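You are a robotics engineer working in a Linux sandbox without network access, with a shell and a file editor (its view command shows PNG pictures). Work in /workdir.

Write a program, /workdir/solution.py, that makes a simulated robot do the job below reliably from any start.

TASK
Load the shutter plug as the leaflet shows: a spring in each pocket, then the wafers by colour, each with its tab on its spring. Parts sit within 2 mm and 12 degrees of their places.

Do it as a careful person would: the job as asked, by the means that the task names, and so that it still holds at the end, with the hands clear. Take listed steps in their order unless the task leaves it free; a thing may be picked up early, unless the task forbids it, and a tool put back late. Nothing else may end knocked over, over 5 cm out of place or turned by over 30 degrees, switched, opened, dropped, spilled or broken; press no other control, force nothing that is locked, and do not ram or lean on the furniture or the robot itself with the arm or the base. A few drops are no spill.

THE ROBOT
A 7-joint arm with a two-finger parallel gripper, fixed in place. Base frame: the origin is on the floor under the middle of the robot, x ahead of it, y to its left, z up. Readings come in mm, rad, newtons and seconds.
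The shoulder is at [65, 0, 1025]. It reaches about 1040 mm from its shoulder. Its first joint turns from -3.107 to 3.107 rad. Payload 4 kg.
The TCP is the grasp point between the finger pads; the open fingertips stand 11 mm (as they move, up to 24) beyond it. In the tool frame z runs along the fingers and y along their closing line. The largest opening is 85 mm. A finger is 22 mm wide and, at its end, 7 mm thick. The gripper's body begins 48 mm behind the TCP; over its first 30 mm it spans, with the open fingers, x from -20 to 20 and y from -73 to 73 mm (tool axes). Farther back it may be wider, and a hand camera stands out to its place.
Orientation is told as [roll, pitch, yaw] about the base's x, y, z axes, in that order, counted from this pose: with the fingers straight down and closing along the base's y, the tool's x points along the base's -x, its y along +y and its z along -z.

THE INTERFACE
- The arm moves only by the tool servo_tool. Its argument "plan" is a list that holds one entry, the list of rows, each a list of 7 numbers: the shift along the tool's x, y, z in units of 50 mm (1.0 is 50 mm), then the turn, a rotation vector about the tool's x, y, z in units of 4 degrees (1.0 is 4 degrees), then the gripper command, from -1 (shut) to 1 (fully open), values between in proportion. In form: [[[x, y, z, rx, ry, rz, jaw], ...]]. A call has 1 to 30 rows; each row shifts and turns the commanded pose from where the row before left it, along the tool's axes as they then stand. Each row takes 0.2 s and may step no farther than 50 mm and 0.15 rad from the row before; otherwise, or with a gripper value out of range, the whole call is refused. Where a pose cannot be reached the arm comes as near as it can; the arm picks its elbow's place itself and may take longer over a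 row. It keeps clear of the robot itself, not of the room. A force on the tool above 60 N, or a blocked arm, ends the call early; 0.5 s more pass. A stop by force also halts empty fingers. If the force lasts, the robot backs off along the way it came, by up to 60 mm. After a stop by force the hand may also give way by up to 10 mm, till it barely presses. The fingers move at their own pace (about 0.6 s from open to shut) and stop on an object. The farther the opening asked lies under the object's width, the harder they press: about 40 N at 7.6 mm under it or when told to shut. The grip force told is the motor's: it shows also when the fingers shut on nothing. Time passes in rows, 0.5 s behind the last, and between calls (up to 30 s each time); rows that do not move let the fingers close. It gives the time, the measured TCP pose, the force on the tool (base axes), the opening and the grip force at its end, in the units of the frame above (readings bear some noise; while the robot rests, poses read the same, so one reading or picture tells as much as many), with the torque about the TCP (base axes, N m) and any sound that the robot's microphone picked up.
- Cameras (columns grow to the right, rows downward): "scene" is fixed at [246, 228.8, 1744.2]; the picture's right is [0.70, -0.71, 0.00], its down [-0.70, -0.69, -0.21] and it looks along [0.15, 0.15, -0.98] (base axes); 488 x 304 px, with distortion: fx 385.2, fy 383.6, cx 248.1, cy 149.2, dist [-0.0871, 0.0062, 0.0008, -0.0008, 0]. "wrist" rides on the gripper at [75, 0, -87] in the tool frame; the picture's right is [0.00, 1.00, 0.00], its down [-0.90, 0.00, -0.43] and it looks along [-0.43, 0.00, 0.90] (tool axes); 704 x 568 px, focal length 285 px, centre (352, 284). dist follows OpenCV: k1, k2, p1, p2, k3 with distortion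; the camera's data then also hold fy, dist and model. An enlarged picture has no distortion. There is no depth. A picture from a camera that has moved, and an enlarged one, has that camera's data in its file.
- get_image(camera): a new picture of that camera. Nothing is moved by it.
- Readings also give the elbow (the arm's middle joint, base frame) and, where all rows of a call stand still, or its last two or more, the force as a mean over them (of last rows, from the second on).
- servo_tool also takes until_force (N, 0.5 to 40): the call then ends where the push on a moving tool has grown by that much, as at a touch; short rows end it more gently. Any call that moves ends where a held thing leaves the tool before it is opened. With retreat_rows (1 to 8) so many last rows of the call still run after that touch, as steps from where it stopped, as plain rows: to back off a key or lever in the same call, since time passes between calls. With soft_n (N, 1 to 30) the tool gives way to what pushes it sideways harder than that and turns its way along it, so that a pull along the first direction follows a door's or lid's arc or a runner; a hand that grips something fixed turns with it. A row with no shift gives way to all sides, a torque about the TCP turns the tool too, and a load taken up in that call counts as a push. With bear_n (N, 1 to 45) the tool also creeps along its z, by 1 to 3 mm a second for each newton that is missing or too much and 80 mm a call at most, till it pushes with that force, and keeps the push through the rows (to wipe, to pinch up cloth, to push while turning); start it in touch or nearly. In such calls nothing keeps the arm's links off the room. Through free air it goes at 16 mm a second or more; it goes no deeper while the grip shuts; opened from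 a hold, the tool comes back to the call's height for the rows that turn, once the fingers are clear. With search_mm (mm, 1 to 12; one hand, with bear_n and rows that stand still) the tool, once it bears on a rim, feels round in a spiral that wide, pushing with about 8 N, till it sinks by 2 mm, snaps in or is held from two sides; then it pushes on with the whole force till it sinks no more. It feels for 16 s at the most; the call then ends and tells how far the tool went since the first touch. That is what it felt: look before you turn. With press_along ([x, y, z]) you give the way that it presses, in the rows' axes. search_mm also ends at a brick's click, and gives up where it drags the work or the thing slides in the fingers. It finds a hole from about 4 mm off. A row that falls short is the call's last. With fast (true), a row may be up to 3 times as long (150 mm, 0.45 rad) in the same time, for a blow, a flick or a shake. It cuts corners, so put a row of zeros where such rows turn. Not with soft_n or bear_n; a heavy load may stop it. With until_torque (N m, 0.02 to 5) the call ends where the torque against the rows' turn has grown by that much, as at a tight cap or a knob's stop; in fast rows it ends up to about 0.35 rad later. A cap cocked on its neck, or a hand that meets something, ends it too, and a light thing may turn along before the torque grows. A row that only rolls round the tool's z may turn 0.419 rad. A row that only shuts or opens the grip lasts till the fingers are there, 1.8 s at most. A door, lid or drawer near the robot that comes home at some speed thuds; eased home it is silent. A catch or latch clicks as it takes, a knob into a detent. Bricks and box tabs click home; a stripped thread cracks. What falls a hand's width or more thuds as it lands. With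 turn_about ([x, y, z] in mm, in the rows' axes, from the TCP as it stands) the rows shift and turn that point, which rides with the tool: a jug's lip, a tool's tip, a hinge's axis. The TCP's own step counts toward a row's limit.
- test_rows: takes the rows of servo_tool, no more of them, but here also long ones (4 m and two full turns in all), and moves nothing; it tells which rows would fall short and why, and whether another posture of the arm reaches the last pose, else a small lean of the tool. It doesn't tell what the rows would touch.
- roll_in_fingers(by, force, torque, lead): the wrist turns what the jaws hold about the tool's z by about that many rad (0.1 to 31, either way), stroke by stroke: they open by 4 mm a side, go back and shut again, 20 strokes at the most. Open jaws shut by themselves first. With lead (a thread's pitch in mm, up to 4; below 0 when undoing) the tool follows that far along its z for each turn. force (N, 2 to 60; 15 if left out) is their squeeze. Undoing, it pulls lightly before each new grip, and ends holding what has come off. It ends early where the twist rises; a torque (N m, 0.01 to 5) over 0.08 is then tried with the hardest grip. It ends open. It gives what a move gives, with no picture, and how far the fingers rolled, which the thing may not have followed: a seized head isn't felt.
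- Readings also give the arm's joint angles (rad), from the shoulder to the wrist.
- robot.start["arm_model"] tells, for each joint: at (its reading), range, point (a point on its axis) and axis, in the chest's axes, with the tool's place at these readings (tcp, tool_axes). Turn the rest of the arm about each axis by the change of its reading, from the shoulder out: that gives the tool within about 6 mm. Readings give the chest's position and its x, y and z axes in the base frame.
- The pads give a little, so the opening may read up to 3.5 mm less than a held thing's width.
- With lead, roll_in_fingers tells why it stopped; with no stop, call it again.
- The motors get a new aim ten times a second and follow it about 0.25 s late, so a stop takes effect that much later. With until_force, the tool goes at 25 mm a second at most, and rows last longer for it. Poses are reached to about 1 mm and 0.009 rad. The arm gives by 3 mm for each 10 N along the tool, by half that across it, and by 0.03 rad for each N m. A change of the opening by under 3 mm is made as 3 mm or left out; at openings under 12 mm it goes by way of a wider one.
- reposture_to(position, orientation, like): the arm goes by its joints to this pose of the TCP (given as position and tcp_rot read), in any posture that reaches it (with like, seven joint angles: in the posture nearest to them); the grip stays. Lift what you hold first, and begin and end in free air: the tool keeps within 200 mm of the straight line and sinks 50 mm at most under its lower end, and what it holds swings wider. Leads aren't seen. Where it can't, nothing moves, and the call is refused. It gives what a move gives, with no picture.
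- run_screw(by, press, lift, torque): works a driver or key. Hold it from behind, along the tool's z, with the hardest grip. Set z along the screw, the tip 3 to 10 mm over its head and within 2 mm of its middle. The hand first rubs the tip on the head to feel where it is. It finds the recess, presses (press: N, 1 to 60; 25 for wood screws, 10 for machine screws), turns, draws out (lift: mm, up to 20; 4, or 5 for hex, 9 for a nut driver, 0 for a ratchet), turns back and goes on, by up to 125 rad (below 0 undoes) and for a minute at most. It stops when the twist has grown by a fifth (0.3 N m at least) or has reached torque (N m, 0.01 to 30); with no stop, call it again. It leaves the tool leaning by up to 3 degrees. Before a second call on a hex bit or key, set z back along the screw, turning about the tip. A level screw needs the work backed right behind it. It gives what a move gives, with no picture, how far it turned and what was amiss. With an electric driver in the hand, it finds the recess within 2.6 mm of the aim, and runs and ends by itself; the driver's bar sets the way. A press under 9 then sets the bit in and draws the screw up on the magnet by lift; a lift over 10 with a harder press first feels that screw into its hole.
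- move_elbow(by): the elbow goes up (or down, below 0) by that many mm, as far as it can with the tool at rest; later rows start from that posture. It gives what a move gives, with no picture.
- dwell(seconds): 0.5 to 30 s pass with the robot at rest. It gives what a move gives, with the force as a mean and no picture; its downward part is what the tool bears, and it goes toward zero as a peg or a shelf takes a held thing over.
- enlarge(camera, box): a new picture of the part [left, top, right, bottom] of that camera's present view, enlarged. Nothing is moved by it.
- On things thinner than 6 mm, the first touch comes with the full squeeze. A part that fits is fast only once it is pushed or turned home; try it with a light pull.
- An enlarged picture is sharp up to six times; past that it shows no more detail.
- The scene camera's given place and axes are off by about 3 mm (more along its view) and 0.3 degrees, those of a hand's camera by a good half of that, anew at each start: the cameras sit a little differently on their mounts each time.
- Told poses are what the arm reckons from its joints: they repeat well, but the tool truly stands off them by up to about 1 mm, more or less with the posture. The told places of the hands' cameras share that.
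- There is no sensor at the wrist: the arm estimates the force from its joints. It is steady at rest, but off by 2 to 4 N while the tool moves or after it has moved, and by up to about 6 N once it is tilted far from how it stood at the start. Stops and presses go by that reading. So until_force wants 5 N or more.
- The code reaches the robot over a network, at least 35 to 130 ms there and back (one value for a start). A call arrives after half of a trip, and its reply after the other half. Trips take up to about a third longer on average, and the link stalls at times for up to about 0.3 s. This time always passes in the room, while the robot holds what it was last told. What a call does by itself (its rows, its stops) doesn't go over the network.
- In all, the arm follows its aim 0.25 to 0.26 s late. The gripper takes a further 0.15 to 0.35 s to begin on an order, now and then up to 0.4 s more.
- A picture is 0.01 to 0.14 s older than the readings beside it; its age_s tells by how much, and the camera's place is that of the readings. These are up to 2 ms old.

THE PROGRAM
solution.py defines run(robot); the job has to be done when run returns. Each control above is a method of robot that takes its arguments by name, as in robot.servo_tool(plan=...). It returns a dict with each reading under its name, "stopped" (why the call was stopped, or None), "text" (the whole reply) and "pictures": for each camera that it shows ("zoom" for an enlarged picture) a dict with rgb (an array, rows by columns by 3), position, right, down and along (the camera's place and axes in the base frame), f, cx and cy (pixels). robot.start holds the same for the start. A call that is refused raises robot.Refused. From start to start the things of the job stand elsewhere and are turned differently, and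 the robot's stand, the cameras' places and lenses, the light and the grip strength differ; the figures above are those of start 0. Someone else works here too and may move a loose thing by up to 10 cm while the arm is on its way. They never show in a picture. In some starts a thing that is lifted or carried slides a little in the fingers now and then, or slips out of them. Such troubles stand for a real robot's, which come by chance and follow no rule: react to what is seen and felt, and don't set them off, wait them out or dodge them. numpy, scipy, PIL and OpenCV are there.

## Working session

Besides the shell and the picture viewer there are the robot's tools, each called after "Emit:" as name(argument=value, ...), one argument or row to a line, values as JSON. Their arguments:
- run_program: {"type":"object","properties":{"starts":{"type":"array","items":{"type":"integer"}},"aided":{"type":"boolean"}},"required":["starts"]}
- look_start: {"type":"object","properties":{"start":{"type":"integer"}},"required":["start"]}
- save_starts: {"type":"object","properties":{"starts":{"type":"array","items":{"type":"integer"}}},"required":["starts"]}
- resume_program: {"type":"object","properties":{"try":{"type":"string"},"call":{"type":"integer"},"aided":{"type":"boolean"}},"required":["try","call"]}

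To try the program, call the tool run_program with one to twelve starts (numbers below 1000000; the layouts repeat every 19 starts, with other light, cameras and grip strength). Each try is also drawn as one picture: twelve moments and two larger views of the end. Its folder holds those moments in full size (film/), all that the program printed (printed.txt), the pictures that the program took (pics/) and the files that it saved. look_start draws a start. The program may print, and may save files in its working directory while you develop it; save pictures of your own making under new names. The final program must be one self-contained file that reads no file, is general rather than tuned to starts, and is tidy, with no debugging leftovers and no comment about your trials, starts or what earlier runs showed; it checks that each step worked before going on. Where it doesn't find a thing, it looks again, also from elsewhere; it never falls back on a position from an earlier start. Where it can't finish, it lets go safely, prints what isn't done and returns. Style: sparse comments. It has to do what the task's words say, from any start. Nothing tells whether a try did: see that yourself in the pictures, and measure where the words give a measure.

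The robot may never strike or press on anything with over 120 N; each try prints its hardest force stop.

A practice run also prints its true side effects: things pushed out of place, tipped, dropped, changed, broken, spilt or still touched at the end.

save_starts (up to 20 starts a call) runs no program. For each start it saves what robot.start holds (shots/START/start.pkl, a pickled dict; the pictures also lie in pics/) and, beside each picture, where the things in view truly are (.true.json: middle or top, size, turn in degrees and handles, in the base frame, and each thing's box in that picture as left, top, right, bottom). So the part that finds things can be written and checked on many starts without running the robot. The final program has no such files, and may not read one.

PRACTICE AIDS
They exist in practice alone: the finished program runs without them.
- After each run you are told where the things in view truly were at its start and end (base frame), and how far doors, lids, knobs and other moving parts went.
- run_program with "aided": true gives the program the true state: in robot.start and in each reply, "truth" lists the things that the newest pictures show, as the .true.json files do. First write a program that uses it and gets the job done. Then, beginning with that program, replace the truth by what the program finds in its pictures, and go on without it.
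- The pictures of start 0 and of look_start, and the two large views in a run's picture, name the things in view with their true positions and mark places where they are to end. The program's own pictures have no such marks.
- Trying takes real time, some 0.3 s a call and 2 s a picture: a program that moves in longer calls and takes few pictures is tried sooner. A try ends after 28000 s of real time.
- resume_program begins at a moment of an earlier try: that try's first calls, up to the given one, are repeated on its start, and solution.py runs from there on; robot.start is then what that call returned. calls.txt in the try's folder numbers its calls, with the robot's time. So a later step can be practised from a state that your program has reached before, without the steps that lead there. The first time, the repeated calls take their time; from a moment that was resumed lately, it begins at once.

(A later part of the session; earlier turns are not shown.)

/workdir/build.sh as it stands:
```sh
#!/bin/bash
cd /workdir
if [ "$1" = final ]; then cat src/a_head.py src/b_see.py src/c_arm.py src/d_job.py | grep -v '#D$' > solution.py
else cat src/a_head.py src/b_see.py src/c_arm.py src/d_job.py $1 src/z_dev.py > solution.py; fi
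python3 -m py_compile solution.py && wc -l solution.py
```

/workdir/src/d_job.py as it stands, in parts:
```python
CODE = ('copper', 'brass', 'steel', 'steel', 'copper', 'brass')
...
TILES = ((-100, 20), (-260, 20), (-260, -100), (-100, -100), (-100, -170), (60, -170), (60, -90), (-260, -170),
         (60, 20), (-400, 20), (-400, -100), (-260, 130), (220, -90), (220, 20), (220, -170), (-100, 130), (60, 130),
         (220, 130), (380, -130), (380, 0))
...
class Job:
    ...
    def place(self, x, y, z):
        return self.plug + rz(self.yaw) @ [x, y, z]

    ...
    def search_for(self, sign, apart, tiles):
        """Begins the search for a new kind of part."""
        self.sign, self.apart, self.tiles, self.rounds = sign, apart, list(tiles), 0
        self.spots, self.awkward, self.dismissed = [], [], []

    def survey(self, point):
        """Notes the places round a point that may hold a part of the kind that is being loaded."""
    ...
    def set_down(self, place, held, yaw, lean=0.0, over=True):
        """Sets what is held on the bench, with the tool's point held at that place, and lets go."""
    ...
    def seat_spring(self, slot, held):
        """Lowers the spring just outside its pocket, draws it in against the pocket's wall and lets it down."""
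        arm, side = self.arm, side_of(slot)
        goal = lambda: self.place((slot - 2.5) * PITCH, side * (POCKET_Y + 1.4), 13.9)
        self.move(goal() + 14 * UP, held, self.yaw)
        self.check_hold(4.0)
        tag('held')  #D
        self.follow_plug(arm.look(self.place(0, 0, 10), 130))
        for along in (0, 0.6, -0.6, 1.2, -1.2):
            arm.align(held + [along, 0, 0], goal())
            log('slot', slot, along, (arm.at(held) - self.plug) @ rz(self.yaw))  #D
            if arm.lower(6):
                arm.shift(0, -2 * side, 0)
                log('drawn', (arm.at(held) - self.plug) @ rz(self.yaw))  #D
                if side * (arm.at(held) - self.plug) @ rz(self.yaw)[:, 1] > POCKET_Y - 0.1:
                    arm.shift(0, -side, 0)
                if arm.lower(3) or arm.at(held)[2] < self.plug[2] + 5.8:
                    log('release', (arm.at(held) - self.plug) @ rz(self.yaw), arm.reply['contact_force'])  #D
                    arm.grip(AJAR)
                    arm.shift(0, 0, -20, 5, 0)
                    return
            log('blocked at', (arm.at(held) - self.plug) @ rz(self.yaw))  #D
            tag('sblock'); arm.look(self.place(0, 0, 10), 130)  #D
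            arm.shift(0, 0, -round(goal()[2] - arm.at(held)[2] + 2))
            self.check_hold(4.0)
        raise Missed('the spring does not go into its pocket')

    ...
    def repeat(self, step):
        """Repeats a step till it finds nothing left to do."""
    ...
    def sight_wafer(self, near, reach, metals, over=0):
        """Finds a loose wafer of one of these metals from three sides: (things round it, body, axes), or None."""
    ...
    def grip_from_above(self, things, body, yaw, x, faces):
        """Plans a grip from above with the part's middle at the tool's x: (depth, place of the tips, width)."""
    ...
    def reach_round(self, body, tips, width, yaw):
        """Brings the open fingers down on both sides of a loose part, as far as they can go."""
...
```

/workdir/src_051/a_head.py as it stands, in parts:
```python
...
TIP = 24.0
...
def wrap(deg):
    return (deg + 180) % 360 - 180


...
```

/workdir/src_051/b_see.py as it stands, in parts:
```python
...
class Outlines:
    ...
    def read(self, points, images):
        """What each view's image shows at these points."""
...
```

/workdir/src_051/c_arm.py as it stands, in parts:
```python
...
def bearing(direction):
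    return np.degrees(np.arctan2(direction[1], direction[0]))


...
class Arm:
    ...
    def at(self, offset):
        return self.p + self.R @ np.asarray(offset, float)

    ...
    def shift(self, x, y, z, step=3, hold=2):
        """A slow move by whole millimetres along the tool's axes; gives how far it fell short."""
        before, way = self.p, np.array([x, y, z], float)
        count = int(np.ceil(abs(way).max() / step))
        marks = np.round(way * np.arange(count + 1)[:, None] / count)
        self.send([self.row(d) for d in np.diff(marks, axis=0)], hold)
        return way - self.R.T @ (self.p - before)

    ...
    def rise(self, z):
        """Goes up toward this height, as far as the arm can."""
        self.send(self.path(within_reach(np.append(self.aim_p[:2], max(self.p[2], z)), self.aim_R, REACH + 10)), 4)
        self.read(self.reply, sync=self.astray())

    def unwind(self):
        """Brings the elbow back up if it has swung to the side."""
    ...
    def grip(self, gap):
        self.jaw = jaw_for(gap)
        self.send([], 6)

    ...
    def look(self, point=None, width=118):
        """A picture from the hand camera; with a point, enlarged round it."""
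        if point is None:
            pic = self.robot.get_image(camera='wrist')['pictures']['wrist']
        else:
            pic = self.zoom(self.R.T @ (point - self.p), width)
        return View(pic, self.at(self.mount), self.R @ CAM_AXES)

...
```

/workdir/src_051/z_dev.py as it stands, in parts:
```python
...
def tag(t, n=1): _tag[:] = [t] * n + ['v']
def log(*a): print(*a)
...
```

```bash
cd /workdir; cat runs/051_start148/printed.txt; grep -vE '^(lower|touch|spot|follow|drawn|release|slot |held|grip|stray|slid)' runs/051_start148/log.txt | sed -n '/tabs/,$p' | cut -c1-220 | head -220
```

```text
tabs [None, None, None, None, None, None]
pockets [0.43 0.23 0.22 0.2  0.15 0.05] [0.69 0.67 0.64 0.56 0.41 0.36] [0.38 0.39 0.42 0.42 0.47 0.42]
      [v043_over t=426.1]
rack score 0.8176501989364624
rack (array([434.42, 168.9 , 759.08]), 148.0)
      [v044_wafer t=429.0]
wafer 0 (array([373.35, 200.98, 774.09]), -31.128505525359124, 1, 'brass')
      [v045_wafer t=430.3]
wafer 1 (array([397.6 , 186.33, 774.08]), -31.595380968872504, 1, 'brass')
      [v046_wafer t=431.6]
wafer 2 (array([421.26, 171.62, 774.08]), -31.464491398614257, 1, 'steel')
      [v047_wafer t=433.0]
wafer 3 (array([445.42, 157.16, 774.08]), -31.57075448286123, 1, 'steel')
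      [v048_wafer t=434.3]
wafer 4 (array([469.31, 142.77, 774.08]), -31.538064961695905, 1, 'copper')
      [v049_pre t=437.0]
side [-0.13 -0.2  -0.  ] 1.0
   STOP 452.5 stopped in row 8: the held thing left the tool; the commanded pose is now the measured one [445.1, 362.5, 838.3] 0.0
Trying again: stopped in row 8: the held thing left the tool; the commanded pose is now the measured one
MISSED stopped in row 8: the held thing left the tool; the commanded pose is now the measured one [445.1 362.5 838.3] 0.0 [0.422, 0.815, -0.586, 1.48, 0.499, 1.0, -0.349]
   STOP 452.5 stopped in row 8: the held thing left the tool; the commanded pose is now the measured one [445.1, 362.5, 838.3] 0.0
      [v050_missed t=454.1]
      [v051_tile t=455.9]
      [v052_slots t=458.1]
tabs [None, None, None, None, None, None]
pockets [0.41 0.21 0.21 0.17 0.16 0.01] [0.7  0.6  0.62 0.5  0.37 0.43] [0.38 0.39 0.42 0.42 0.47 0.42]
      [v053_three t=459.6]
      [v054_three t=461.2]
      [v055_three t=463.1]
pose [ 18.   -44.35   1.11] [ 0.06 -0.    1.  ] 0.9688329259962968 659 copper
sunk False True
      [v056_over t=466.7]
shift 1.4451580658562762 [-1.16 -1.64 -1.14] 22.000534176048223 49.68174268637364 1
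      [v057_flat t=483.7]
flat held 20.4 [0.25 0.46 0.82] tilt -146.7746341305389 -2.9503272118756962
   STOP 486.9 stopped in row 4: the held thing left the tool; the commanded pose is now the measured one [440.4, 308.1, 772.0] 18.8
Trying again: stopped in row 4: the held thing left the tool; the commanded pose is now the measured one
MISSED stopped in row 4: the held thing left the tool; the commanded pose is now the measured one [440.4 308.1 772. ] 18.8 [0.805, 0.771, 0.195, 1.703, -0.211, 0.684, -2.772]
   STOP 486.9 stopped in row 4: the held thing left the tool; the commanded pose is now the measured one [440.4, 308.1, 772.0] 18.8
      [v058_missed t=489.0]
      [v059_tile t=495.3]
      [v060_slots t=497.4]
tabs [None, None, None, None, None, None]
pockets [0.37 0.2  0.19 0.18 0.19 0.03] [0.72 0.57 0.61 0.46 0.35 0.32] [0.38 0.39 0.42 0.42 0.47 0.34]
      [v061_three t=499.1]
      [v062_three t=500.7]
      [v063_three t=502.6]
pose [ 19.01 -44.09   1.39] [0.07 0.01 1.  ] 0.9690335400544 950 copper
sunk False True
      [v064_over t=506.2]
shift 1.8215399321762789 [-2.4  -3.2  -1.42] 22.001250984585354 50.59503048457526 1
      [v065_flat t=529.2]
flat held 21.6 [0.52 0.3  0.22] tilt 0.5429838605415469 -4.735957468260343
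   STOP 534.0 stopped in row 3: the held thing left the tool; the commanded pose is now the measured one [440.5, 305.5, 840.9] 18.0
Trying again: stopped in row 3: the held thing left the tool; the commanded pose is now the measured one
MISSED stopped in row 3: the held thing left the tool; the commanded pose is now the measured one [440.5 305.5 840.9] 18.0 [0.836, 0.653, 0.255, 1.663, -0.206, 0.85, -2.754]
   STOP 534.0 stopped in row 3: the held thing left the tool; the commanded pose is now the measured one [440.5, 305.5, 840.9] 18.0
      [v066_missed t=535.5]
      [v067_tile t=541.4]
      [v068_slots t=543.4]
tabs [None, None, None, None, None, None]
pockets [0.35 0.22 0.3  0.24 0.16 0.05] [0.68 0.66 0.64 0.31 0.18 0.38] [0.41 0.38 0.46 0.46 0.53 0.38]
      [v069_three t=545.0]
      [v070_three t=546.6]
      [v071_three t=548.5]
pose [ 15.2  -44.34   1.28] [0.08 0.02 1.  ] 0.9661860283270531 885 copper
sunk False True
      [v072_over t=551.8]
shift 1.905541444900905 [-1.15 -1.65 -1.31] 22.000331489253735 50.17131140722162 1
      [v073_flat t=574.8]
flat held 21.6 [0.45 0.38 0.02] tilt 4.004831317224066 -2.699326696252777
   STOP 578.3 stopped in row 5: the held thing left the tool; the commanded pose is now the measured one [438.1, 310.8, 770.9] 18.0
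Trying again: stopped in row 5: the held thing left the tool; the commanded pose is now the measured one
MISSED stopped in row 5: the held thing left the tool; the commanded pose is now the measured one [438.1 310.8 770.9] 18.0 [0.85, 0.778, 0.258, 1.705, -0.283, 0.695, -2.71]
   STOP 578.3 stopped in row 5: the held thing left the tool; the commanded pose is now the measured one [438.1, 310.8, 770.9] 18.0
      [v074_missed t=579.8]
      [v075_tile t=586.1]
      [v076_slots t=588.0]
tabs [None, None, None, None, None, None]
pockets [0.4  0.29 0.26 0.22 0.18 0.05] [0.65 0.6  0.53 0.55 0.34 0.42] [0.41 0.38 0.46 0.38 0.46 0.38]
      [v077_three t=589.6]
      [v078_three t=591.2]
      [v079_three t=593.1]
pose [ 16.04 -44.28   1.67] [0.09 0.02 1.  ] 0.964060794296543 979 copper
sunk False True
      [v080_over t=596.5]
shift 2.2713736536715032 [-1.17 -1.63 -1.67] 22.001894942720035 49.50268217705019 1
      [v081_flat t=619.5]
flat held 21.6 [0.62 0.79 0.08] tilt -6.01012470747773 -2.2914247019003584
   STOP 623.0 stopped in row 5: the held thing left the tool; the commanded pose is now the measured one [439.1, 310.4, 770.3] 18.0
Trying again: stopped in row 5: the held thing left the tool; the commanded pose is now the measured one
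MISSED stopped in row 5: the held thing left the tool; the commanded pose is now the measured one [439.1 310.4 770.3] 18.0 [0.841, 0.78, 0.25, 1.705, -0.276, 0.691, -2.723]
   STOP 623.0 stopped in row 5: the held thing left the tool; the commanded pose is now the measured one [439.1, 310.4, 770.3] 18.0
      [v082_missed t=624.6]
      [v083_tile t=630.8]
      [v084_slots t=633.0]
tabs [None, None, None, None, None, None]
pockets [0.37 0.25 0.26 0.24 0.16 0.02] [0.67 0.67 0.61 0.5  0.33 0.35] [0.41 0.38 0.46 0.38 0.46 0.38]
      [v085_three t=634.7]
      [v086_three t=636.3]
      [v087_three t=638.2]
pose [ 17.03 -45.06   1.21] [0.06 0.02 1.  ] 0.9678511871663897 922 copper
sunk False True
      [v088_over t=641.8]
shift 1.6411161595382282 [-1.16 -1.64 -1.23] 22.00027152410489 49.58712201488868 1
      [v089_flat t=659.8]
flat held 21.2 [0.56 0.84 0.12] tilt -9.14303602383852 -2.5104814999026077
   STOP 663.0 stopped in row 5: the held thing left the tool; the commanded pose is now the measured one [439.3, 309.4, 770.0] 18.0
Trying again: stopped in row 5: the held thing left the tool; the commanded pose is now the measured one
MISSED stopped in row 5: the held thing left the tool; the commanded pose is now the measured one [439.3 309.4 770. ] 18.0 [0.826, 0.777, 0.227, 1.705, -0.251, 0.684, -2.74]
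   STOP 663.0 stopped in row 5: the held thing left the tool; the commanded pose is now the measured one [439.3, 309.4, 770.0] 18.0
      [v090_missed t=664.6]
      [v091_tile t=670.8]
      [v092_slots t=673.0]
tabs [None, None, None, None, None, None]
pockets [0.37 0.25 0.27 0.23 0.13 0.03] [0.67 0.62 0.55 0.54 0.33 0.42] [0.41 0.38 0.46 0.38 0.46 0.38]
      [v093_three t=674.6]
      [v094_three t=676.3]
      [v095_three t=678.1]
pose [ 18.59 -44.91   1.41] [0.08 0.03 1.  ] 0.9663849318577807 722 copper
sunk False True
      [v096_over t=681.7]
shift 2.0353488384035927 [-1.17 -1.63 -1.44] 21.99969766760062 49.268430633739314 1
      [v097_flat t=703.6]
flat held 21.6 [1.07 0.34 0.32] tilt 6.519972714584166 -2.5045584958711276
   STOP 707.2 stopped in row 5: the held thing left the tool; the commanded pose is now the measured one [441.0, 307.6, 770.6] 18.0
Trying again: stopped in row 5: the held thing left the tool; the commanded pose is now the measured one
MISSED stopped in row 5: the held thing left the tool; the commanded pose is now the measured one [441.  307.6 770.6] 18.0 [0.845, 0.78, 0.267, 1.707, -0.295, 0.693, -2.709]
   STOP 707.2 stopped in row 5: the held thing left the tool; the commanded pose is now the measured one [441.0, 307.6, 770.6] 18.0
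      [v098_missed t=708.8]
      [v099_tile t=715.2]
      [v100_slots t=717.3]
tabs [None, None, None, None, None, None]
pockets [0.36 0.25 0.28 0.18 0.15 0.02] [0.7  0.62 0.57 0.58 0.36 0.44] [0.41 0.38 0.46 0.38 0.46 0.38]
      [v101_three t=719.0]
      [v102_three t=720.6]
      [v103_three t=722.4]
pose [ 20.16 -44.71   1.17] [0.06 0.   1.  ] 0.9678332238678732 895 copper
sunk False True
      [v104_over t=726.0]
shift 1.4973805369485262 [-1.18 -1.63 -1.2 ] 22.00061947399221 49.18797143872101 1
      [v105_flat t=742.8]
flat held 21.6 [0.89 0.61 0.12] tilt -14.374895025608284 -2.51741300489001
   STOP 746.3 stopped in row 5: the held thing left the tool; the commanded pose is now the measured one [442.1, 306.5, 770.3] 18.4
Trying again: stopped in row 5: the held thing left the tool; the commanded pose is now the measured one
MISSED stopped in row 5: the held thing left the tool; the commanded pose is now the measured one [442.1 306.5 770.3] 18.4 [0.831, 0.778, 0.248, 1.707, -0.274, 0.686, -2.721]
   STOP 746.3 stopped in row 5: the held thing left the tool; the commanded pose is now the measured one [442.1, 306.5, 770.3] 18.4
      [v106_missed t=747.8]
      [v107_tile t=754.1]
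      [v108_slots t=756.2]
tabs [None, None, None, None, None, None]
pockets [0.37 0.23 0.21 0.29 0.14 0.04] [0.66 0.57 0.63 0.53 0.31 0.38] [0.41 0.38 0.46 0.38 0.46 0.38]
      [v109_three t=757.9]
      [v110_three t=759.5]
      [v111_three t=761.4]
pose [ 21.52 -44.66   1.5 ] [0.08 0.03 1.  ] 0.961949728752535 950 copper
sunk False True
      [v112_over t=764.8]
shift 2.2396681786406134 [-2.51 -3.12 -1.54] 21.997228195947915 48.770950718118655 1
      [v113_flat t=785.5]
flat held 21.6 [ 1.    0.78 -0.18] tilt -1.4422451174887694 -4.307240834223346
   STOP 789.1 stopped in row 5: the held thing left the tool; the commanded pose is now the measured one [441.5, 304.2, 769.9] 18.4
Trying again: stopped in row 5: the held thing left the tool; the commanded pose is now the measured one
MISSED stopped in row 5: the held thing left the tool; the commanded pose is now the measured one [441.5 304.2 769.9] 18.4 [0.82, 0.777, 0.237, 1.709, -0.264, 0.688, -2.733]
   STOP 789.1 stopped in row 5: the held thing left the tool; the commanded pose is now the measured one [441.5, 304.2, 769.9] 18.4
      [v114_missed t=790.6]
      [v115_tile t=797.1]
      [v116_slots t=799.1]
tabs [None, None, None, None, None, None]
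pockets [0.37 0.23 0.26 0.23 0.16 0.02] [0.68 0.66 0.49 0.57 0.34 0.37] [0.41 0.38 0.46 0.38 0.46 0.38]
      [v117_three t=800.8]
      [v118_three t=802.4]
      [v119_three t=804.2]
pose [ 22.55 -44.85   1.7 ] [0.07 0.02 1.  ] 0.9688184269746501 997 copper
sunk False True
      [v120_over t=807.7]
shift 2.1349694032626303 [-1.18 -1.62 -1.6 ] 21.99990194392283 48.90520707204141 1
      [v121_flat t=825.8]
flat held 21.6 [0.83 0.39 0.19] tilt -8.839225316997586 -2.3896027364192434
   STOP 829.2 stopped in row 5: the held thing left the tool; the commanded pose is now the measured one [443.3, 304.9, 771.2] 18.4
Trying again: stopped in row 5: the held thing left the tool; the commanded pose is now the measured one
MISSED stopped in row 5: the held thing left the tool; the commanded pose is now the measured one [443.3 304.9 771.2] 18.4 [0.808, 0.775, 0.218, 1.705, -0.243, 0.686, -2.745]
   STOP 829.2 stopped in row 5: the held thing left the tool; the commanded pose is now the measured one [443.3, 304.9, 771.2] 18.4
      [v122_missed t=830.8]
      [v123_tile t=837.2]
      [v124_slots t=839.2]
tabs [None, None, None, None, None, None]
pockets [0.33 0.19 0.29 0.28 0.15 0.03] [0.69 0.59 0.62 0.53 0.33 0.4 ] [0.41 0.38 0.46 0.38 0.46 0.38]
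      [v125_three t=840.9]
      [v126_three t=842.6]
      [v127_three t=844.4]
pose [ 22.87 -45.55   1.35] [0.05 0.04 1.  ] 0.9606566499831993 922 copper
sunk False True
      [v128_over t=847.6]
shift 2.0036674556325806 [-1.19 -1.61 -1.37] 21.990998768435723 48.582287776285284 1
      [v129_flat t=868.2]
flat held 21.6 [0.29 0.79 0.02] tilt -0.11772363479653807 -2.6702990604975643
   STOP 871.9 stopped in row 5: the held thing left the tool; the commanded pose is now the measured one [443.2, 304.6, 769.8] 18.4
Trying again: stopped in row 5: the held thing left the tool; the commanded pose is now the measured one
MISSED stopped in row 5: the held thing left the tool; the commanded pose is now the measured one [443.2 304.6 769.8] 18.4 [0.829, 0.78, 0.251, 1.705, -0.279, 0.689, -2.724]
   STOP 871.9 stopped in row 5: the held thing left the tool; the commanded pose is now the measured one [443.2, 304.6, 769.8] 18.4
      [v130_missed t=873.4]
      [v131_tile t=879.8]
      [v132_slots t=881.8]
tabs [None, None, None, None, None, None]
pockets [0.37 0.22 0.21 0.2  0.14 0.02] [0.68 0.61 0.62 0.58 0.38 0.42] [0.38 0.39 0.42 0.42 0.47 0.42]
      [v133_three t=883.4]
      [v134_three t=885.0]
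      [v135_three t=886.8]
pose [ 23.27 -45.73   1.41] [0.07 0.01 1.  ] 0.9650826184475718 931 copper
sunk False True
      [v136_over t=890.1]
shift 1.8958054469552508 [-3.9  -4.56 -1.44] 22.001343249570617 47.80445031878898 1
      [v137_flat t=913.3]
flat held 21.6 [ 0.5   0.11 -0.08] tilt -8.435072808043707 -6.6500618811922205
      [v138_down t=924.3]
set down [0.14 0.52 0.02]
      [v139_three t=938.2]
      [v140_three t=939.9]
      [v141_three t=941.7]
```

```bash
cd /workdir && for d in runs/051_*; do echo == $d; grep -E 'MISSED|STOP|astray|Done|Not done' $d/log.txt | cut -c1-170; done
```

```text
== runs/051_start137
   STOP 171.2 stopped in row 3: the held thing left the tool; the commanded pose is now the measured one [476.7, 347.5, 815.6] 0.0
MISSED stopped in row 3: the held thing left the tool; the commanded pose is now the measured one [476.7 347.5 815.6] 0.0 [0.377, 0.873, -0.574, 1.445, 0.522, 0.981, 1.27
   STOP 171.2 stopped in row 3: the held thing left the tool; the commanded pose is now the measured one [476.7, 347.5, 815.6] 0.0
MISSED something is in the way of the fingers [504.8 381.7 771.3] 18.7 [0.426, 1.023, -0.581, 1.285, 0.592, 1.004, 2.566]
Done: six springs and six wafers are in.
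== runs/051_start144
Done: six springs and six wafers are in.
== runs/051_start145
Done: six springs and six wafers are in.
== runs/051_start146
Done: six springs and six wafers are in.
== runs/051_start147
Done: six springs and six wafers are in.
== runs/051_start148
   STOP 101.2 stopped in row 4: the held thing left the tool; the commanded pose is now the measured one [333.1, 396.8, 840.5] 0.0
MISSED stopped in row 4: the held thing left the tool; the commanded pose is now the measured one [333.1 396.8 840.5] 0.0 [0.852, 0.648, -0.178, 1.676, 0.148, 0.829, 0.67
   STOP 101.2 stopped in row 4: the held thing left the tool; the commanded pose is now the measured one [333.1, 396.8, 840.5] 0.0
   STOP 452.5 stopped in row 8: the held thing left the tool; the commanded pose is now the measured one [445.1, 362.5, 838.3] 0.0
MISSED stopped in row 8: the held thing left the tool; the commanded pose is now the measured one [445.1 362.5 838.3] 0.0 [0.422, 0.815, -0.586, 1.48, 0.499, 1.0, -0.349]
   STOP 452.5 stopped in row 8: the held thing left the tool; the commanded pose is now the measured one [445.1, 362.5, 838.3] 0.0
   STOP 486.9 stopped in row 4: the held thing left the tool; the commanded pose is now the measured one [440.4, 308.1, 772.0] 18.8
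MISSED stopped in row 4: the held thing left the tool; the commanded pose is now the measured one [440.4 308.1 772. ] 18.8 [0.805, 0.771, 0.195, 1.703, -0.211, 0.684, -2.
   STOP 486.9 stopped in row 4: the held thing left the tool; the commanded pose is now the measured one [440.4, 308.1, 772.0] 18.8
   STOP 534.0 stopped in row 3: the held thing left the tool; the commanded pose is now the measured one [440.5, 305.5, 840.9] 18.0
MISSED stopped in row 3: the held thing left the tool; the commanded pose is now the measured one [440.5 305.5 840.9] 18.0 [0.836, 0.653, 0.255, 1.663, -0.206, 0.85, -2.7
   STOP 534.0 stopped in row 3: the held thing left the tool; the commanded pose is now the measured one [440.5, 305.5, 840.9] 18.0
   STOP 578.3 stopped in row 5: the held thing left the tool; the commanded pose is now the measured one [438.1, 310.8, 770.9] 18.0
MISSED stopped in row 5: the held thing left the tool; the commanded pose is now the measured one [438.1 310.8 770.9] 18.0 [0.85, 0.778, 0.258, 1.705, -0.283, 0.695, -2.7
   STOP 578.3 stopped in row 5: the held thing left the tool; the commanded pose is now the measured one [438.1, 310.8, 770.9] 18.0
   STOP 623.0 stopped in row 5: the held thing left the tool; the commanded pose is now the measured one [439.1, 310.4, 770.3] 18.0
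MISSED stopped in row 5: the held thing left the tool; the commanded pose is now the measured one [439.1 310.4 770.3] 18.0 [0.841, 0.78, 0.25, 1.705, -0.276, 0.691, -2.72
   STOP 623.0 stopped in row 5: the held thing left the tool; the commanded pose is now the measured one [439.1, 310.4, 770.3] 18.0
   STOP 663.0 stopped in row 5: the held thing left the tool; the commanded pose is now the measured one [439.3, 309.4, 770.0] 18.0
MISSED stopped in row 5: the held thing left the tool; the commanded pose is now the measured one [439.3 309.4 770. ] 18.0 [0.826, 0.777, 0.227, 1.705, -0.251, 0.684, -2.
   STOP 663.0 stopped in row 5: the held thing left the tool; the commanded pose is now the measured one [439.3, 309.4, 770.0] 18.0
   STOP 707.2 stopped in row 5: the held thing left the tool; the commanded pose is now the measured one [441.0, 307.6, 770.6] 18.0
MISSED stopped in row 5: the held thing left the tool; the commanded pose is now the measured one [441.  307.6 770.6] 18.0 [0.845, 0.78, 0.267, 1.707, -0.295, 0.693, -2.7
   STOP 707.2 stopped in row 5: the held thing left the tool; the commanded pose is now the measured one [441.0, 307.6, 770.6] 18.0
   STOP 746.3 stopped in row 5: the held thing left the tool; the commanded pose is now the measured one [442.1, 306.5, 770.3] 18.4
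MISSED stopped in row 5: the held thing left the tool; the commanded pose is now the measured one [442.1 306.5 770.3] 18.4 [0.831, 0.778, 0.248, 1.707, -0.274, 0.686, -2.
   STOP 746.3 stopped in row 5: the held thing left the tool; the commanded pose is now the measured one [442.1, 306.5, 770.3] 18.4
   STOP 789.1 stopped in row 5: the held thing left the tool; the commanded pose is now the measured one [441.5, 304.2, 769.9] 18.4
MISSED stopped in row 5: the held thing left the tool; the commanded pose is now the measured one [441.5 304.2 769.9] 18.4 [0.82, 0.777, 0.237, 1.709, -0.264, 0.688, -2.7
   STOP 789.1 stopped in row 5: the held thing left the tool; the commanded pose is now the measured one [441.5, 304.2, 769.9] 18.4
   STOP 829.2 stopped in row 5: the held thing left the tool; the commanded pose is now the measured one [443.3, 304.9, 771.2] 18.4
MISSED stopped in row 5: the held thing left the tool; the commanded pose is now the measured one [443.3 304.9 771.2] 18.4 [0.808, 0.775, 0.218, 1.705, -0.243, 0.686, -2.
   STOP 829.2 stopped in row 5: the held thing left the tool; the commanded pose is now the measured one [443.3, 304.9, 771.2] 18.4
   STOP 871.9 stopped in row 5: the held thing left the tool; the commanded pose is now the measured one [443.2, 304.6, 769.8] 18.4
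MISSED stopped in row 5: the held thing left the tool; the commanded pose is now the measured one [443.2 304.6 769.8] 18.4 [0.829, 0.78, 0.251, 1.705, -0.279, 0.689, -2.7
   STOP 871.9 stopped in row 5: the held thing left the tool; the commanded pose is now the measured one [443.2, 304.6, 769.8] 18.4
   STOP 967.9 stopped in row 12: the held thing left the tool; the commanded pose is now the measured one [412.5, 353.0, 840.1] 10.0
MISSED stopped in row 12: the held thing left the tool; the commanded pose is now the measured one [412.5 353.  840.1] 10.0 [0.606, 0.695, -0.284, 1.602, 0.232, 0.881, -1
   STOP 967.9 stopped in row 12: the held thing left the tool; the commanded pose is now the measured one [412.5, 353.0, 840.1] 10.0
   STOP 1014.1 stopped in row 6: the held thing left the tool; the commanded pose is now the measured one [389.3, 354.9, 766.1] 11.2
MISSED stopped in row 6: the held thing left the tool; the commanded pose is now the measured one [389.3 354.9 766.1] 11.2 [0.927, 0.77, 0.166, 1.735, -0.195, 0.642, -2.7
   STOP 1014.1 stopped in row 6: the held thing left the tool; the commanded pose is now the measured one [389.3, 354.9, 766.1] 11.2
   STOP 1057.0 stopped in row 4: the held thing left the tool; the commanded pose is now the measured one [390.2, 348.9, 769.7] 18.0
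MISSED stopped in row 4: the held thing left the tool; the commanded pose is now the measured one [390.2 348.9 769.7] 18.0 [0.956, 0.764, 0.227, 1.74, -0.253, 0.665, -2.7
Not done (too many attempts failed). Counted from the blue end, springs [] and wafers [1, 2, 3, 4, 5, 6] are not in.
   STOP 1057.0 stopped in row 4: the held thing left the tool; the commanded pose is now the measured one [390.2, 348.9, 769.7] 18.0
== runs/051_start149
Done: six springs and six wafers are in.
== runs/051_start150
   STOP 104.5 stopped in row 8: the held thing left the tool; the commanded pose is now the measured one [494.9, 421.6, 841.2] 0.0
MISSED stopped in row 8: the held thing left the tool; the commanded pose is now the measured one [494.9 421.6 841.2] 0.0 [0.768, 0.881, 0.002, 1.155, -0.003, 1.105, 0.61
   STOP 104.5 stopped in row 8: the held thing left the tool; the commanded pose is now the measured one [494.9, 421.6, 841.2] 0.0
   STOP 238.8 stopped in row 1: the held thing left the tool; the commanded pose is now the measured one [368.3, 595.8, 804.4] 0.0
MISSED stopped in row 1: the held thing left the tool; the commanded pose is now the measured one [368.3 595.8 804.4] 0.0 [0.963, 1.129, -0.391, 0.801, 0.37, 1.262, 2.309
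   STOP 238.8 stopped in row 1: the held thing left the tool; the commanded pose is now the measured one [368.3, 595.8, 804.4] 0.0
Done: six springs and six wafers are in.
== runs/051_start151
astray [  28.5  390.5 1090.5] [ 447.26  519.49 1040.  ] [1.606, 0.194, -0.054, 1.497, 0.012, 1.452, 1.255] [0.2, 0.0, -0.2]
MISSED the arm did not get there [  28.5  390.5 1090.5] 0.0 [1.606, 0.194, -0.054, 1.497, 0.012, 1.452, 1.255]
   STOP 186.9 stopped in row 3: the held thing left the tool; the commanded pose is now the measured one [228.9, 634.4, 787.0] 0.0
MISSED stopped in row 3: the held thing left the tool; the commanded pose is now the measured one [228.9 634.4 787. ] 0.0 [1.436, 1.082, 0.333, 0.932, -0.318, 1.169, 1.20
   STOP 186.9 stopped in row 3: the held thing left the tool; the commanded pose is now the measured one [228.9, 634.4, 787.0] 0.0
   STOP 314.2 stopped in row 11: the held thing left the tool; the commanded pose is now the measured one [384.3, 412.5, 870.9] 0.0
MISSED stopped in row 11: the held thing left the tool; the commanded pose is now the measured one [384.3 412.5 870.9] 0.0 [1.051, 0.606, 0.326, 1.662, -0.417, 0.806, 0.9
   STOP 314.2 stopped in row 11: the held thing left the tool; the commanded pose is now the measured one [384.3, 412.5, 870.9] 0.0
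Done: six springs and six wafers are in.
== runs/051_start152
   STOP 411.7 stopped in row 5: the held thing left the tool; the commanded pose is now the measured one [570.1, 302.0, 803.7] 0.0
MISSED stopped in row 5: the held thing left the tool; the commanded pose is now the measured one [570.1 302.  803.7] 0.0 [0.97, 1.063, 0.955, 1.276, -0.86, 1.222, -2.539
   STOP 411.7 stopped in row 5: the held thing left the tool; the commanded pose is now the measured one [570.1, 302.0, 803.7] 0.0
   STOP 486.6 stopped in row 16: the held thing left the tool; the commanded pose is now the measured one [501.5, 372.4, 839.1] 0.0
MISSED stopped in row 16: the held thing left the tool; the commanded pose is now the measured one [501.5 372.4 839.1] 0.0 [0.967, 0.862, 0.525, 1.306, -0.443, 1.089, -1.
   STOP 486.6 stopped in row 16: the held thing left the tool; the commanded pose is now the measured one [501.5, 372.4, 839.1] 0.0
Done: six springs and six wafers are in.
== runs/051_start153
Done: six springs and six wafers are in.
== runs/051_start154
Done: six springs and six wafers are in.
```

```bash
cd /workdir && grep -vE '^(spot|follow|drawn|release|slot |held|grip|stray|slid|pockets)' runs/051_start148/log.txt | sed -n '/v136_over/,$p' | cut -c1-200 | head -120; sed -n '/v072_over/,/v074/p' runs/051_start148/log.txt | cut -c1-200; python3 - <<'E'
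import cv2, glob, numpy as np
d='/workdir/runs/051_start148/'
fs=[glob.glob(d+f'v{n:03d}_*.png')[0] for n in (69,73,74,81,82,137)]
ims=[cv2.imread(f) for f in fs]
cv2.imwrite('/workdir/m.png', np.vstack([np.hstack(ims[:3]),np.hstack(ims[3:])]))
E
```

```text
      [v136_over t=890.1]
shift 1.8958054469552508 [-3.9  -4.56 -1.44] 22.001343249570617 47.80445031878898 1
touch 0.2 [440.6 300.6 769.5] [0.9, 0.4, -1.2]
touch 0.1 [440.6 300.7 767.4] [1.2, 1.3, 0.1]
touch 0.0 [440.7 301.  765.3] [1.0, 1.9, 0.8]
touch 0.4 [440.8 300.9 763.7] [0.9, 2.5, 0.9]
touch 2.3 [440.7 300.9 763.6] [0.1, 1.8, 4.2]
      [v137_flat t=913.3]
flat held 21.6 [ 0.5   0.11 -0.08] tilt -8.435072808043707 -6.6500618811922205
      [v138_down t=924.3]
touch 1.0 [390.7 277.1 768.7] [1.1, 1.0, 0.1]
touch 0.9 [391.  277.4 766.6] [0.1, 2.2, 0.0]
touch 0.8 [391.1 277.3 764.5] [0.8, 2.5, 0.3]
touch 2.4 [391.4 277.6 764.1] [0.6, 3.9, 3.4]
set down [0.14 0.52 0.02]
      [v139_three t=938.2]
      [v140_three t=939.9]
      [v141_three t=941.7]
pose [   0.46 -102.23    1.88] [-0.03 -0.    1.  ] 0.9614998853842586 916 copper
sunk False True
shift 1.999116674445304 [ 0.68  2.14 -1.22] 14.193939243348112 225.46961404704578 0
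touch 0.2 [388.3 283.4 769.5] [1.5, 1.1, 0.0]
touch 0.4 [388.4 283.3 767.7] [0.9, 1.2, 0.5]
touch 0.3 [388.3 283.6 765.6] [1.2, 0.9, 0.4]
touch 0.9 [388.6 283.4 764.2] [1.1, -0.1, 1.4]
touch 2.8 [388.6 283.4 764.1] [0.0, -1.0, 7.0]
      [v142_flat t=961.5]
flat held 14.0 [ 0.01  0.66 -0.43] tilt -89.9818761830227 -2.1514851924097336
   STOP 967.9 stopped in row 12: the held thing left the tool; the commanded pose is now the measured one [412.5, 353.0, 840.1] 10.0
Trying again: stopped in row 12: the held thing left the tool; the commanded pose is now the measured one
MISSED stopped in row 12: the held thing left the tool; the commanded pose is now the measured one [412.5 353.  840.1] 10.0 [0.606, 0.695, -0.284, 1.602, 0.232, 0.881, -1.225]
   STOP 967.9 stopped in row 12: the held thing left the tool; the commanded pose is now the measured one [412.5, 353.0, 840.1] 10.0
      [v143_missed t=969.5]
      [v144_tile t=972.5]
      [v145_slots t=974.7]
tabs [None, None, None, None, None, None]
      [v146_three t=976.4]
      [v147_three t=978.1]
      [v148_three t=979.9]
pose [-51.61 -41.39   1.96] [-0.09  0.02 -1.  ] 0.968129448741662 983 copper
sunk False True
      [v149_over t=983.8]
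shift 1.904069765829945 [-3.87 -7.   -1.55] 22.001993988698004 59.83873902952885 1
touch 0.1 [389.7 354.3 769.5] [0.3, -0.5, -1.0]
touch 0.1 [389.6 354.1 767.5] [-0.2, 0.0, -0.4]
touch 0.2 [389.7 354.2 765.6] [0.0, -0.9, -1.5]
touch 0.4 [389.7 354.  763.8] [-0.5, -0.5, -1.7]
touch 2.3 [389.8 354.  763.7] [-1.2, -1.3, 1.9]
      [v150_flat t=1006.6]
   STOP 1014.1 stopped in row 6: the held thing left the tool; the commanded pose is now the measured one [389.3, 354.9, 766.1] 11.2
Trying again: stopped in row 6: the held thing left the tool; the commanded pose is now the measured one
MISSED stopped in row 6: the held thing left the tool; the commanded pose is now the measured one [389.3 354.9 766.1] 11.2 [0.927, 0.77, 0.166, 1.735, -0.195, 0.642, -2.749]
   STOP 1014.1 stopped in row 6: the held thing left the tool; the commanded pose is now the measured one [389.3, 354.9, 766.1] 11.2
      [v151_missed t=1015.6]
      [v152_tile t=1021.7]
      [v153_slots t=1024.0]
tabs [None, None, None, None, None, None]
      [v154_three t=1025.7]
      [v155_three t=1027.4]
      [v156_three t=1029.2]
pose [-48.15 -39.9    1.42] [-0.11  0.01 -0.99] 0.9565876882633355 560 copper
sunk False True
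      [v157_over t=1033.2]
shift 1.3251618175354452 [ -6.5  -10.09  -1.38] 21.999092930803663 56.36363810432573 1
touch -0.2 [390.9 349.1 768.9] [1.1, 0.6, -0.4]
touch -0.2 [390.7 348.8 766.9] [1.4, 1.8, -0.6]
touch -0.1 [390.6 349.1 765. ] [1.1, 1.7, -1.2]
touch 0.5 [391.  348.9 763.6] [1.5, 2.0, 0.4]
touch 2.4 [391.  348.9 763.5] [0.9, 1.6, 3.1]
      [v158_flat t=1053.7]
flat held 20.0 [0.04 0.76 1.02] tilt 23.022960771688176 -10.96943414549195
   STOP 1057.0 stopped in row 4: the held thing left the tool; the commanded pose is now the measured one [390.2, 348.9, 769.7] 18.0
Trying again: stopped in row 4: the held thing left the tool; the commanded pose is now the measured one
MISSED stopped in row 4: the held thing left the tool; the commanded pose is now the measured one [390.2 348.9 769.7] 18.0 [0.956, 0.764, 0.227, 1.74, -0.253, 0.665, -2.752]
Not done (too many attempts failed). Counted from the blue end, springs [] and wafers [1, 2, 3, 4, 5, 6] are not in.
   STOP 1057.0 stopped in row 4: the held thing left the tool; the commanded pose is now the measured one [390.2, 348.9, 769.7] 18.0
      [v159_missed t=1058.5]
real time 697.7027251720428
      [v072_over t=551.8]
shift 1.905541444900905 [-1.15 -1.65 -1.31] 22.000331489253735 50.17131140722162 1
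touch -0.2 [438.6 310.5 769.5] [1.7, 0.6, -1.1]
touch -0.0 [438.5 310.3 767.7] [1.3, 1.1, -0.8]
touch -0.1 [438.4 310.5 765.6] [0.9, 0.9, -1.2]
touch -0.0 [438.6 310.5 763.7] [1.5, 2.0, -1.1]
touch 1.9 [438.6 310.5 763.6] [0.5, 1.2, 2.7]
      [v073_flat t=574.8]
flat held 21.6 [0.45 0.38 0.02] tilt 4.004831317224066 -2.699326696252777
   STOP 578.3 stopped in row 5: the held thing left the tool; the commanded pose is now the measured one [438.1, 310.8, 770.9] 18.0
Trying again: stopped in row 5: the held thing left the tool; the commanded pose is now the measured one
MISSED stopped in row 5: the held thing left the tool; the commanded pose is now the measured one [438.1 310.8 770.9] 18.0 [0.85, 0.778, 0.258, 1.705, -0.283, 0.695, -2.71]
   STOP 578.3 stopped in row 5: the held thing left the tool; the commanded pose is now the measured one [438.1, 310.8, 770.9] 18.0
      [v074_missed t=579.8]
```

View /workdir/m.png

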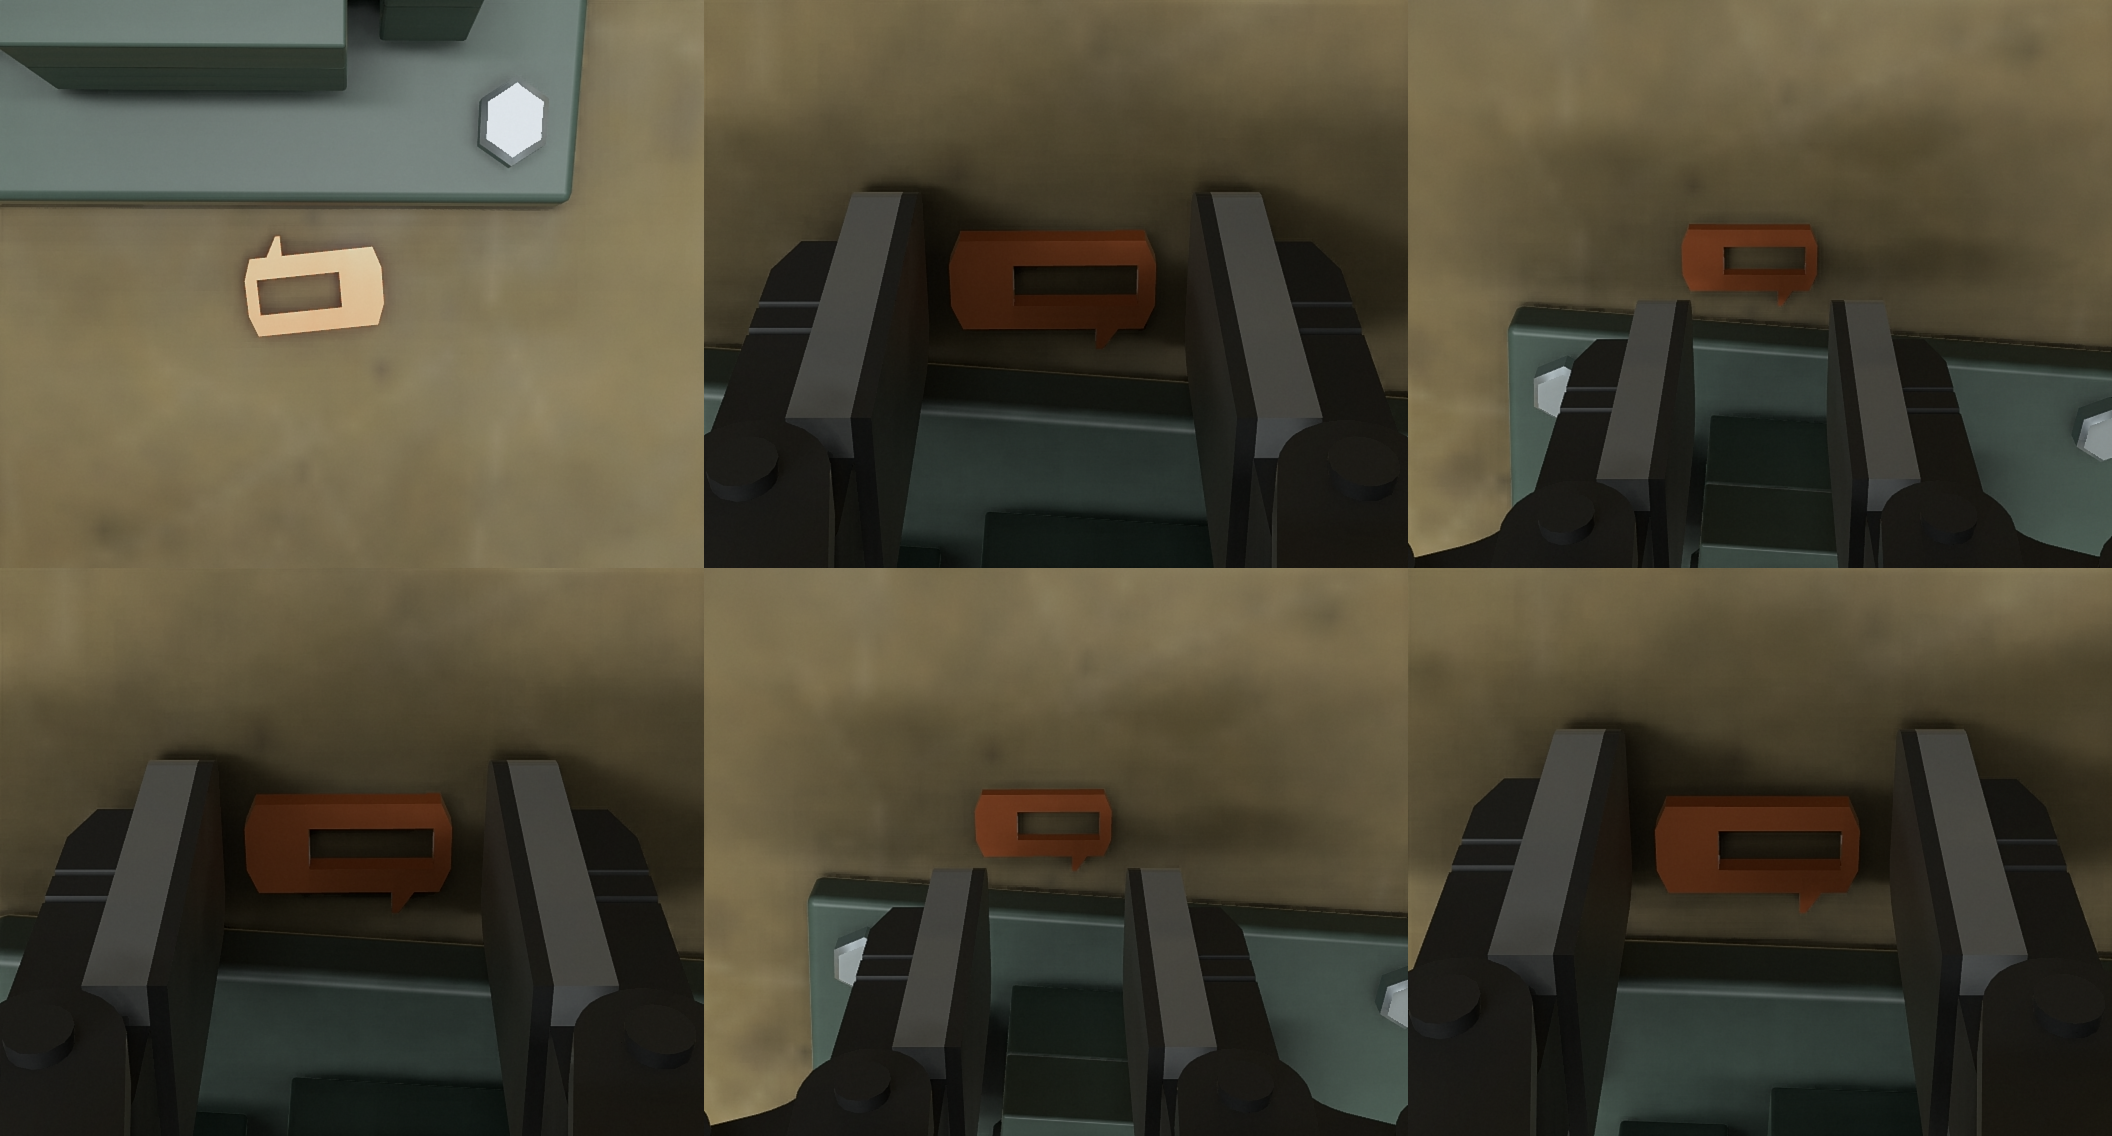

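```bash
cd /workdir && cat src/x_sq.py src/x_grip.py; grep -n "" runs/051_start148/calls.txt | sed -n '/ 54[0-9]\.[0-9] s/,/ 58[0-9]\.[0-9] s/p' | head -50; grep -h "flat held" runs/0[34]*/log.txt | awk '{print $3}' | sort -n | uniq -c
```

```text
SQ = [5]
_grip = Arm.grip
def _grip2(self, gap):
    _grip(self, 11.4 - SQ[0] if abs(gap - 6.4) < 1e-6 else gap)
Arm.grip = _grip2
def work(self):
    a = self.arm
    self.find_plug(); self.learn_bench(); self.measure_plug(self.yaw - 90)
    self.search_for(patches, 16, TILES)
    self.racked_wafer('copper'); self.metals = {}
    held = self.fetch_wafer(1)
    place, heading = self.free_place()
    self.set_down(place, held, heading + 90)
    spot, n, last = place, 0, None
    for trial in range(40):
        a.unwind()
        found = self.sight_wafer(spot, 'brass')
        if not found:
            self.spots = []; self.dismissed = []; self.survey(spot)
            spot = min(self.spots, key=lambda s: np.linalg.norm(s - place)); continue
        seen, middle, turn = found
        if last: log('RESULT', last, 'up' if turn[2, 1] > 0.9 else 'fell %.0f' % ((middle - place) @ rz(heading)[:, 0])); last = None
        if n >= 12: return
        body = WAFER @ turn.T + middle; spot = place
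        try:
            if abs(turn[2, 2]) < 0.7:
                d = turn[:, 2] * np.sign(turn[:, 2] @ rz(heading)[:, 0]); d[2] = 0
                a.jaw = -1; z = body[:, 2].max() - 3
                p = np.append(middle[:2], z)
                self.move(p - 18 * d, [0, 0, TIP], bearing(d)); a.shift(-12, 0, 0, 2); a.shift(0, 0, -20, 5)
                spot = middle + 10 * d
            elif np.linalg.norm(middle - place) < 25 and abs(wrap(bearing(turn[:, 1]) - heading)) < 20:
                SQ[0] = (2, 5, 9)[n % 3]; bias = (-3.5, -7, 0, -3.5)[n // 3]; n += 1
                h = bearing(turn[:, 1]); point = np.append(middle[:2], self.bench) - 1.8 * rz(h)[:, 0]
                last = (SQ[0], bias)
                self.take_by_corner(point, h, 11.4)
                foot = middle - 11 * turn[:, 1] - point
                self.set_down(place, CORNER + down(h, LEAN).T @ foot * [1, 0, 1], h, LEAN - 90 + bias, False)
            else:
                SQ[0] = 5
                self.shift_wafer(self.things_round(seen, body), body, turn, place, heading)
        except Missed as m:
            log('RESULT', last, 'slip', a.reply['t'], str(m)[:30]); last = None
            a.rise(a.p[2] + 25); a.grip(14)
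Job.work = work


def work(self):
    a = self.arm
    self.find_plug(); tag('fing0'); a.grip(0); a.look(a.at([11, 0, 10])); self.learn_bench(); self.measure_plug(self.yaw - 90); self.find_rack()
    for k in range(6):
        x, depth = 4, 9
        centre, yaw = self.rack
        top = centre + rz(yaw) @ [(k - 2.5) * RACK_PITCH, 0, 15]; a.jaw = jaw_for(14)
        found = wafer_from_above(self.look_down(top, CLOSE_LOOK, yaw - 90), top, yaw); log('wafer', k, found and found[3])
        if not found: continue
        top, yaw = found[:2]; offset = np.array([x, 0, TIP - depth])
        self.move(top + 18 * UP, offset, yaw - 90); a.align(offset, top + 14 * UP); a.shift(0, 0, 14)
        phase = 'lift'
        try:
            a.grip(0); t0 = a.reply['t']; log('gap', a.gap, a.reply['grasp_force'], t0)
            a.shift(0, 0, -40, 3); tag('w0'); a.look(a.at([5, 0, 28]))
            for phase in (['still', 'slow', 'fast'] * 2)[k % 3:k % 3 + 3]:
                t0 = a.reply['t']
                for rep in range(3):
                    if phase == 'still': a.send([], 28)
                    if phase == 'slow': a.send([a.row((-4, 0, 0)) for _ in range(14)] + [a.row((4, 0, 0)) for _ in range(14)], 0)
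                    if phase == 'fast': a.send([a.row((s * 45, 0, 0)) for _ in range(4) for s in (-1, -1, -1, 0, 1, 1, 1)], 0)
                    log(phase, a.gap)
                tag('w1'); a.look(a.at([5, 0, 28]))
            a.go(top + [0, 0, 25] + rz(yaw) @ [0, -45, 0] - a.R @ offset)
        except Missed as m:
            log('MISSED', phase, a.reply['t'] - t0, m)
        a.grip(14); a.go(a.p + 30 * UP)
Job.work = work
334:334 541.4 s servo_tool
335:335 541.4 s enlarge
336:336 543.4 s servo_tool
337:337 543.4 s enlarge
338:338 545.0 s servo_tool
339:339 545.0 s enlarge
340:340 546.6 s servo_tool
341:341 546.7 s enlarge
342:342 548.5 s servo_tool
343:343 548.5 s enlarge
344:344 551.8 s servo_tool
345:345 551.9 s get_image
346:346 557.3 s servo_tool
347:347 558.7 s servo_tool
348:348 560.0 s servo_tool
349:349 562.8 s servo_tool
350:350 565.3 s servo_tool
351:351 567.9 s servo_tool
352:352 569.0 s servo_tool
353:353 570.2 s servo_tool
354:354 571.4 s servo_tool
355:355 572.5 s servo_tool
356:356 573.7 s servo_tool
357:357 574.8 s servo_tool
358:358 574.9 s enlarge
359:359 577.0 s servo_tool
360:360 578.3 s servo_tool
361:361 579.8 s servo_tool
362:362 579.9 s enlarge
363:363 586.1 s servo_tool
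      2 0.0
     28 1.9
     60 2.0
      2 2.1
      1 3.5
      1 3.8
      1 3.9
      1 4.0
      1 4.2
      1 4.4
      1 5.7
      2 6.0
      2 6.1
      1 6.3
      2 6.8
      2 7.0
      2 7.2
      1 7.6
      1 8.1
      1 8.4
      1 8.5
      2 8.9
      7 9.2
      3 9.3
      1 9.5
      2 9.6
      3 10.0
      1 10.7
      3 10.8
      2 11.0
     19 11.1
     15 11.2
      4 11.3
      1 11.8
      1 11.9
      1 13.4
      1 13.5
      1 13.6
      6 13.7
    108 13.9
     77 14.0
     75 14.1
      3 14.3
      1 14.4
      1 14.9
      2 15.2
      4 15.5
      3 15.9
      1 16.1
      3 16.3
      2 16.4
      6 16.6
      2 16.7
      5 17.0
      2 17.1
      1 17.2
      1 17.8
      3 18.1
      1 18.3
      1 19.2
      1 19.6
      1 21.6
```

```bash
cd /workdir && cat > src/x_end.py <<'E'


def work(self):
    a = self.arm
    self.repeat(self.get_bearings)
    spot = self.place(16, -44, -36)
    for rep in range(3):
      for squeeze, press in product((3.5, 7, 12), (0, 2)):
        a.unwind()
        found = self.sight_wafer(np.append(spot[:2], self.bench + 15), 25, CODE)
        if not found:
            self.search_for(patches, 16, TILES); self.survey(spot)
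            spot = min(self.spots, key=lambda s: np.linalg.norm(s - spot)); continue
        things, body, turn = found
        spot = body.mean(0)
        yaw = bearing(turn[:, 1]) + 90
        if abs(wrap(yaw - self.yaw + 90)) > 90: yaw += 180
        depth, tips, width = self.grip_from_above(things, body, yaw, -2 if rep != 1 else 2, False)
        phase = 'grip'
        try:
            self.reach_round(body, tips, width, yaw)
            if press: a.shift(0, 0, press)
            a.grip(22 - squeeze)
            gap, f, cf = a.gap, a.reply['grasp_force'], a.reply['contact_force']
            tag('gripped'); a.look(spot, 118)
            phase = 'lift'
            a.shift(0, 0, -8)
            tag('lifted'); a.look(a.at([0, 0, TIP]), 118)
            phase = 'carry'
            self.set_down(self.place(16, -60, -36), self.held, self.yaw - 90)
            spot = self.place(16, -60, -36)
            log('RESULT', squeeze, press, 'ok', gap, f, cf, depth)
        except Missed as m:
            log('RESULT', squeeze, press, 'lost in', phase, gap, f, cf, depth, str(m)[:30])
            a.read(a.reply, sync=True); a.rise(a.p[2] + 25)
Job.work = work
E
./build.sh src/x_end.py
```

```text
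1798 solution.py
```

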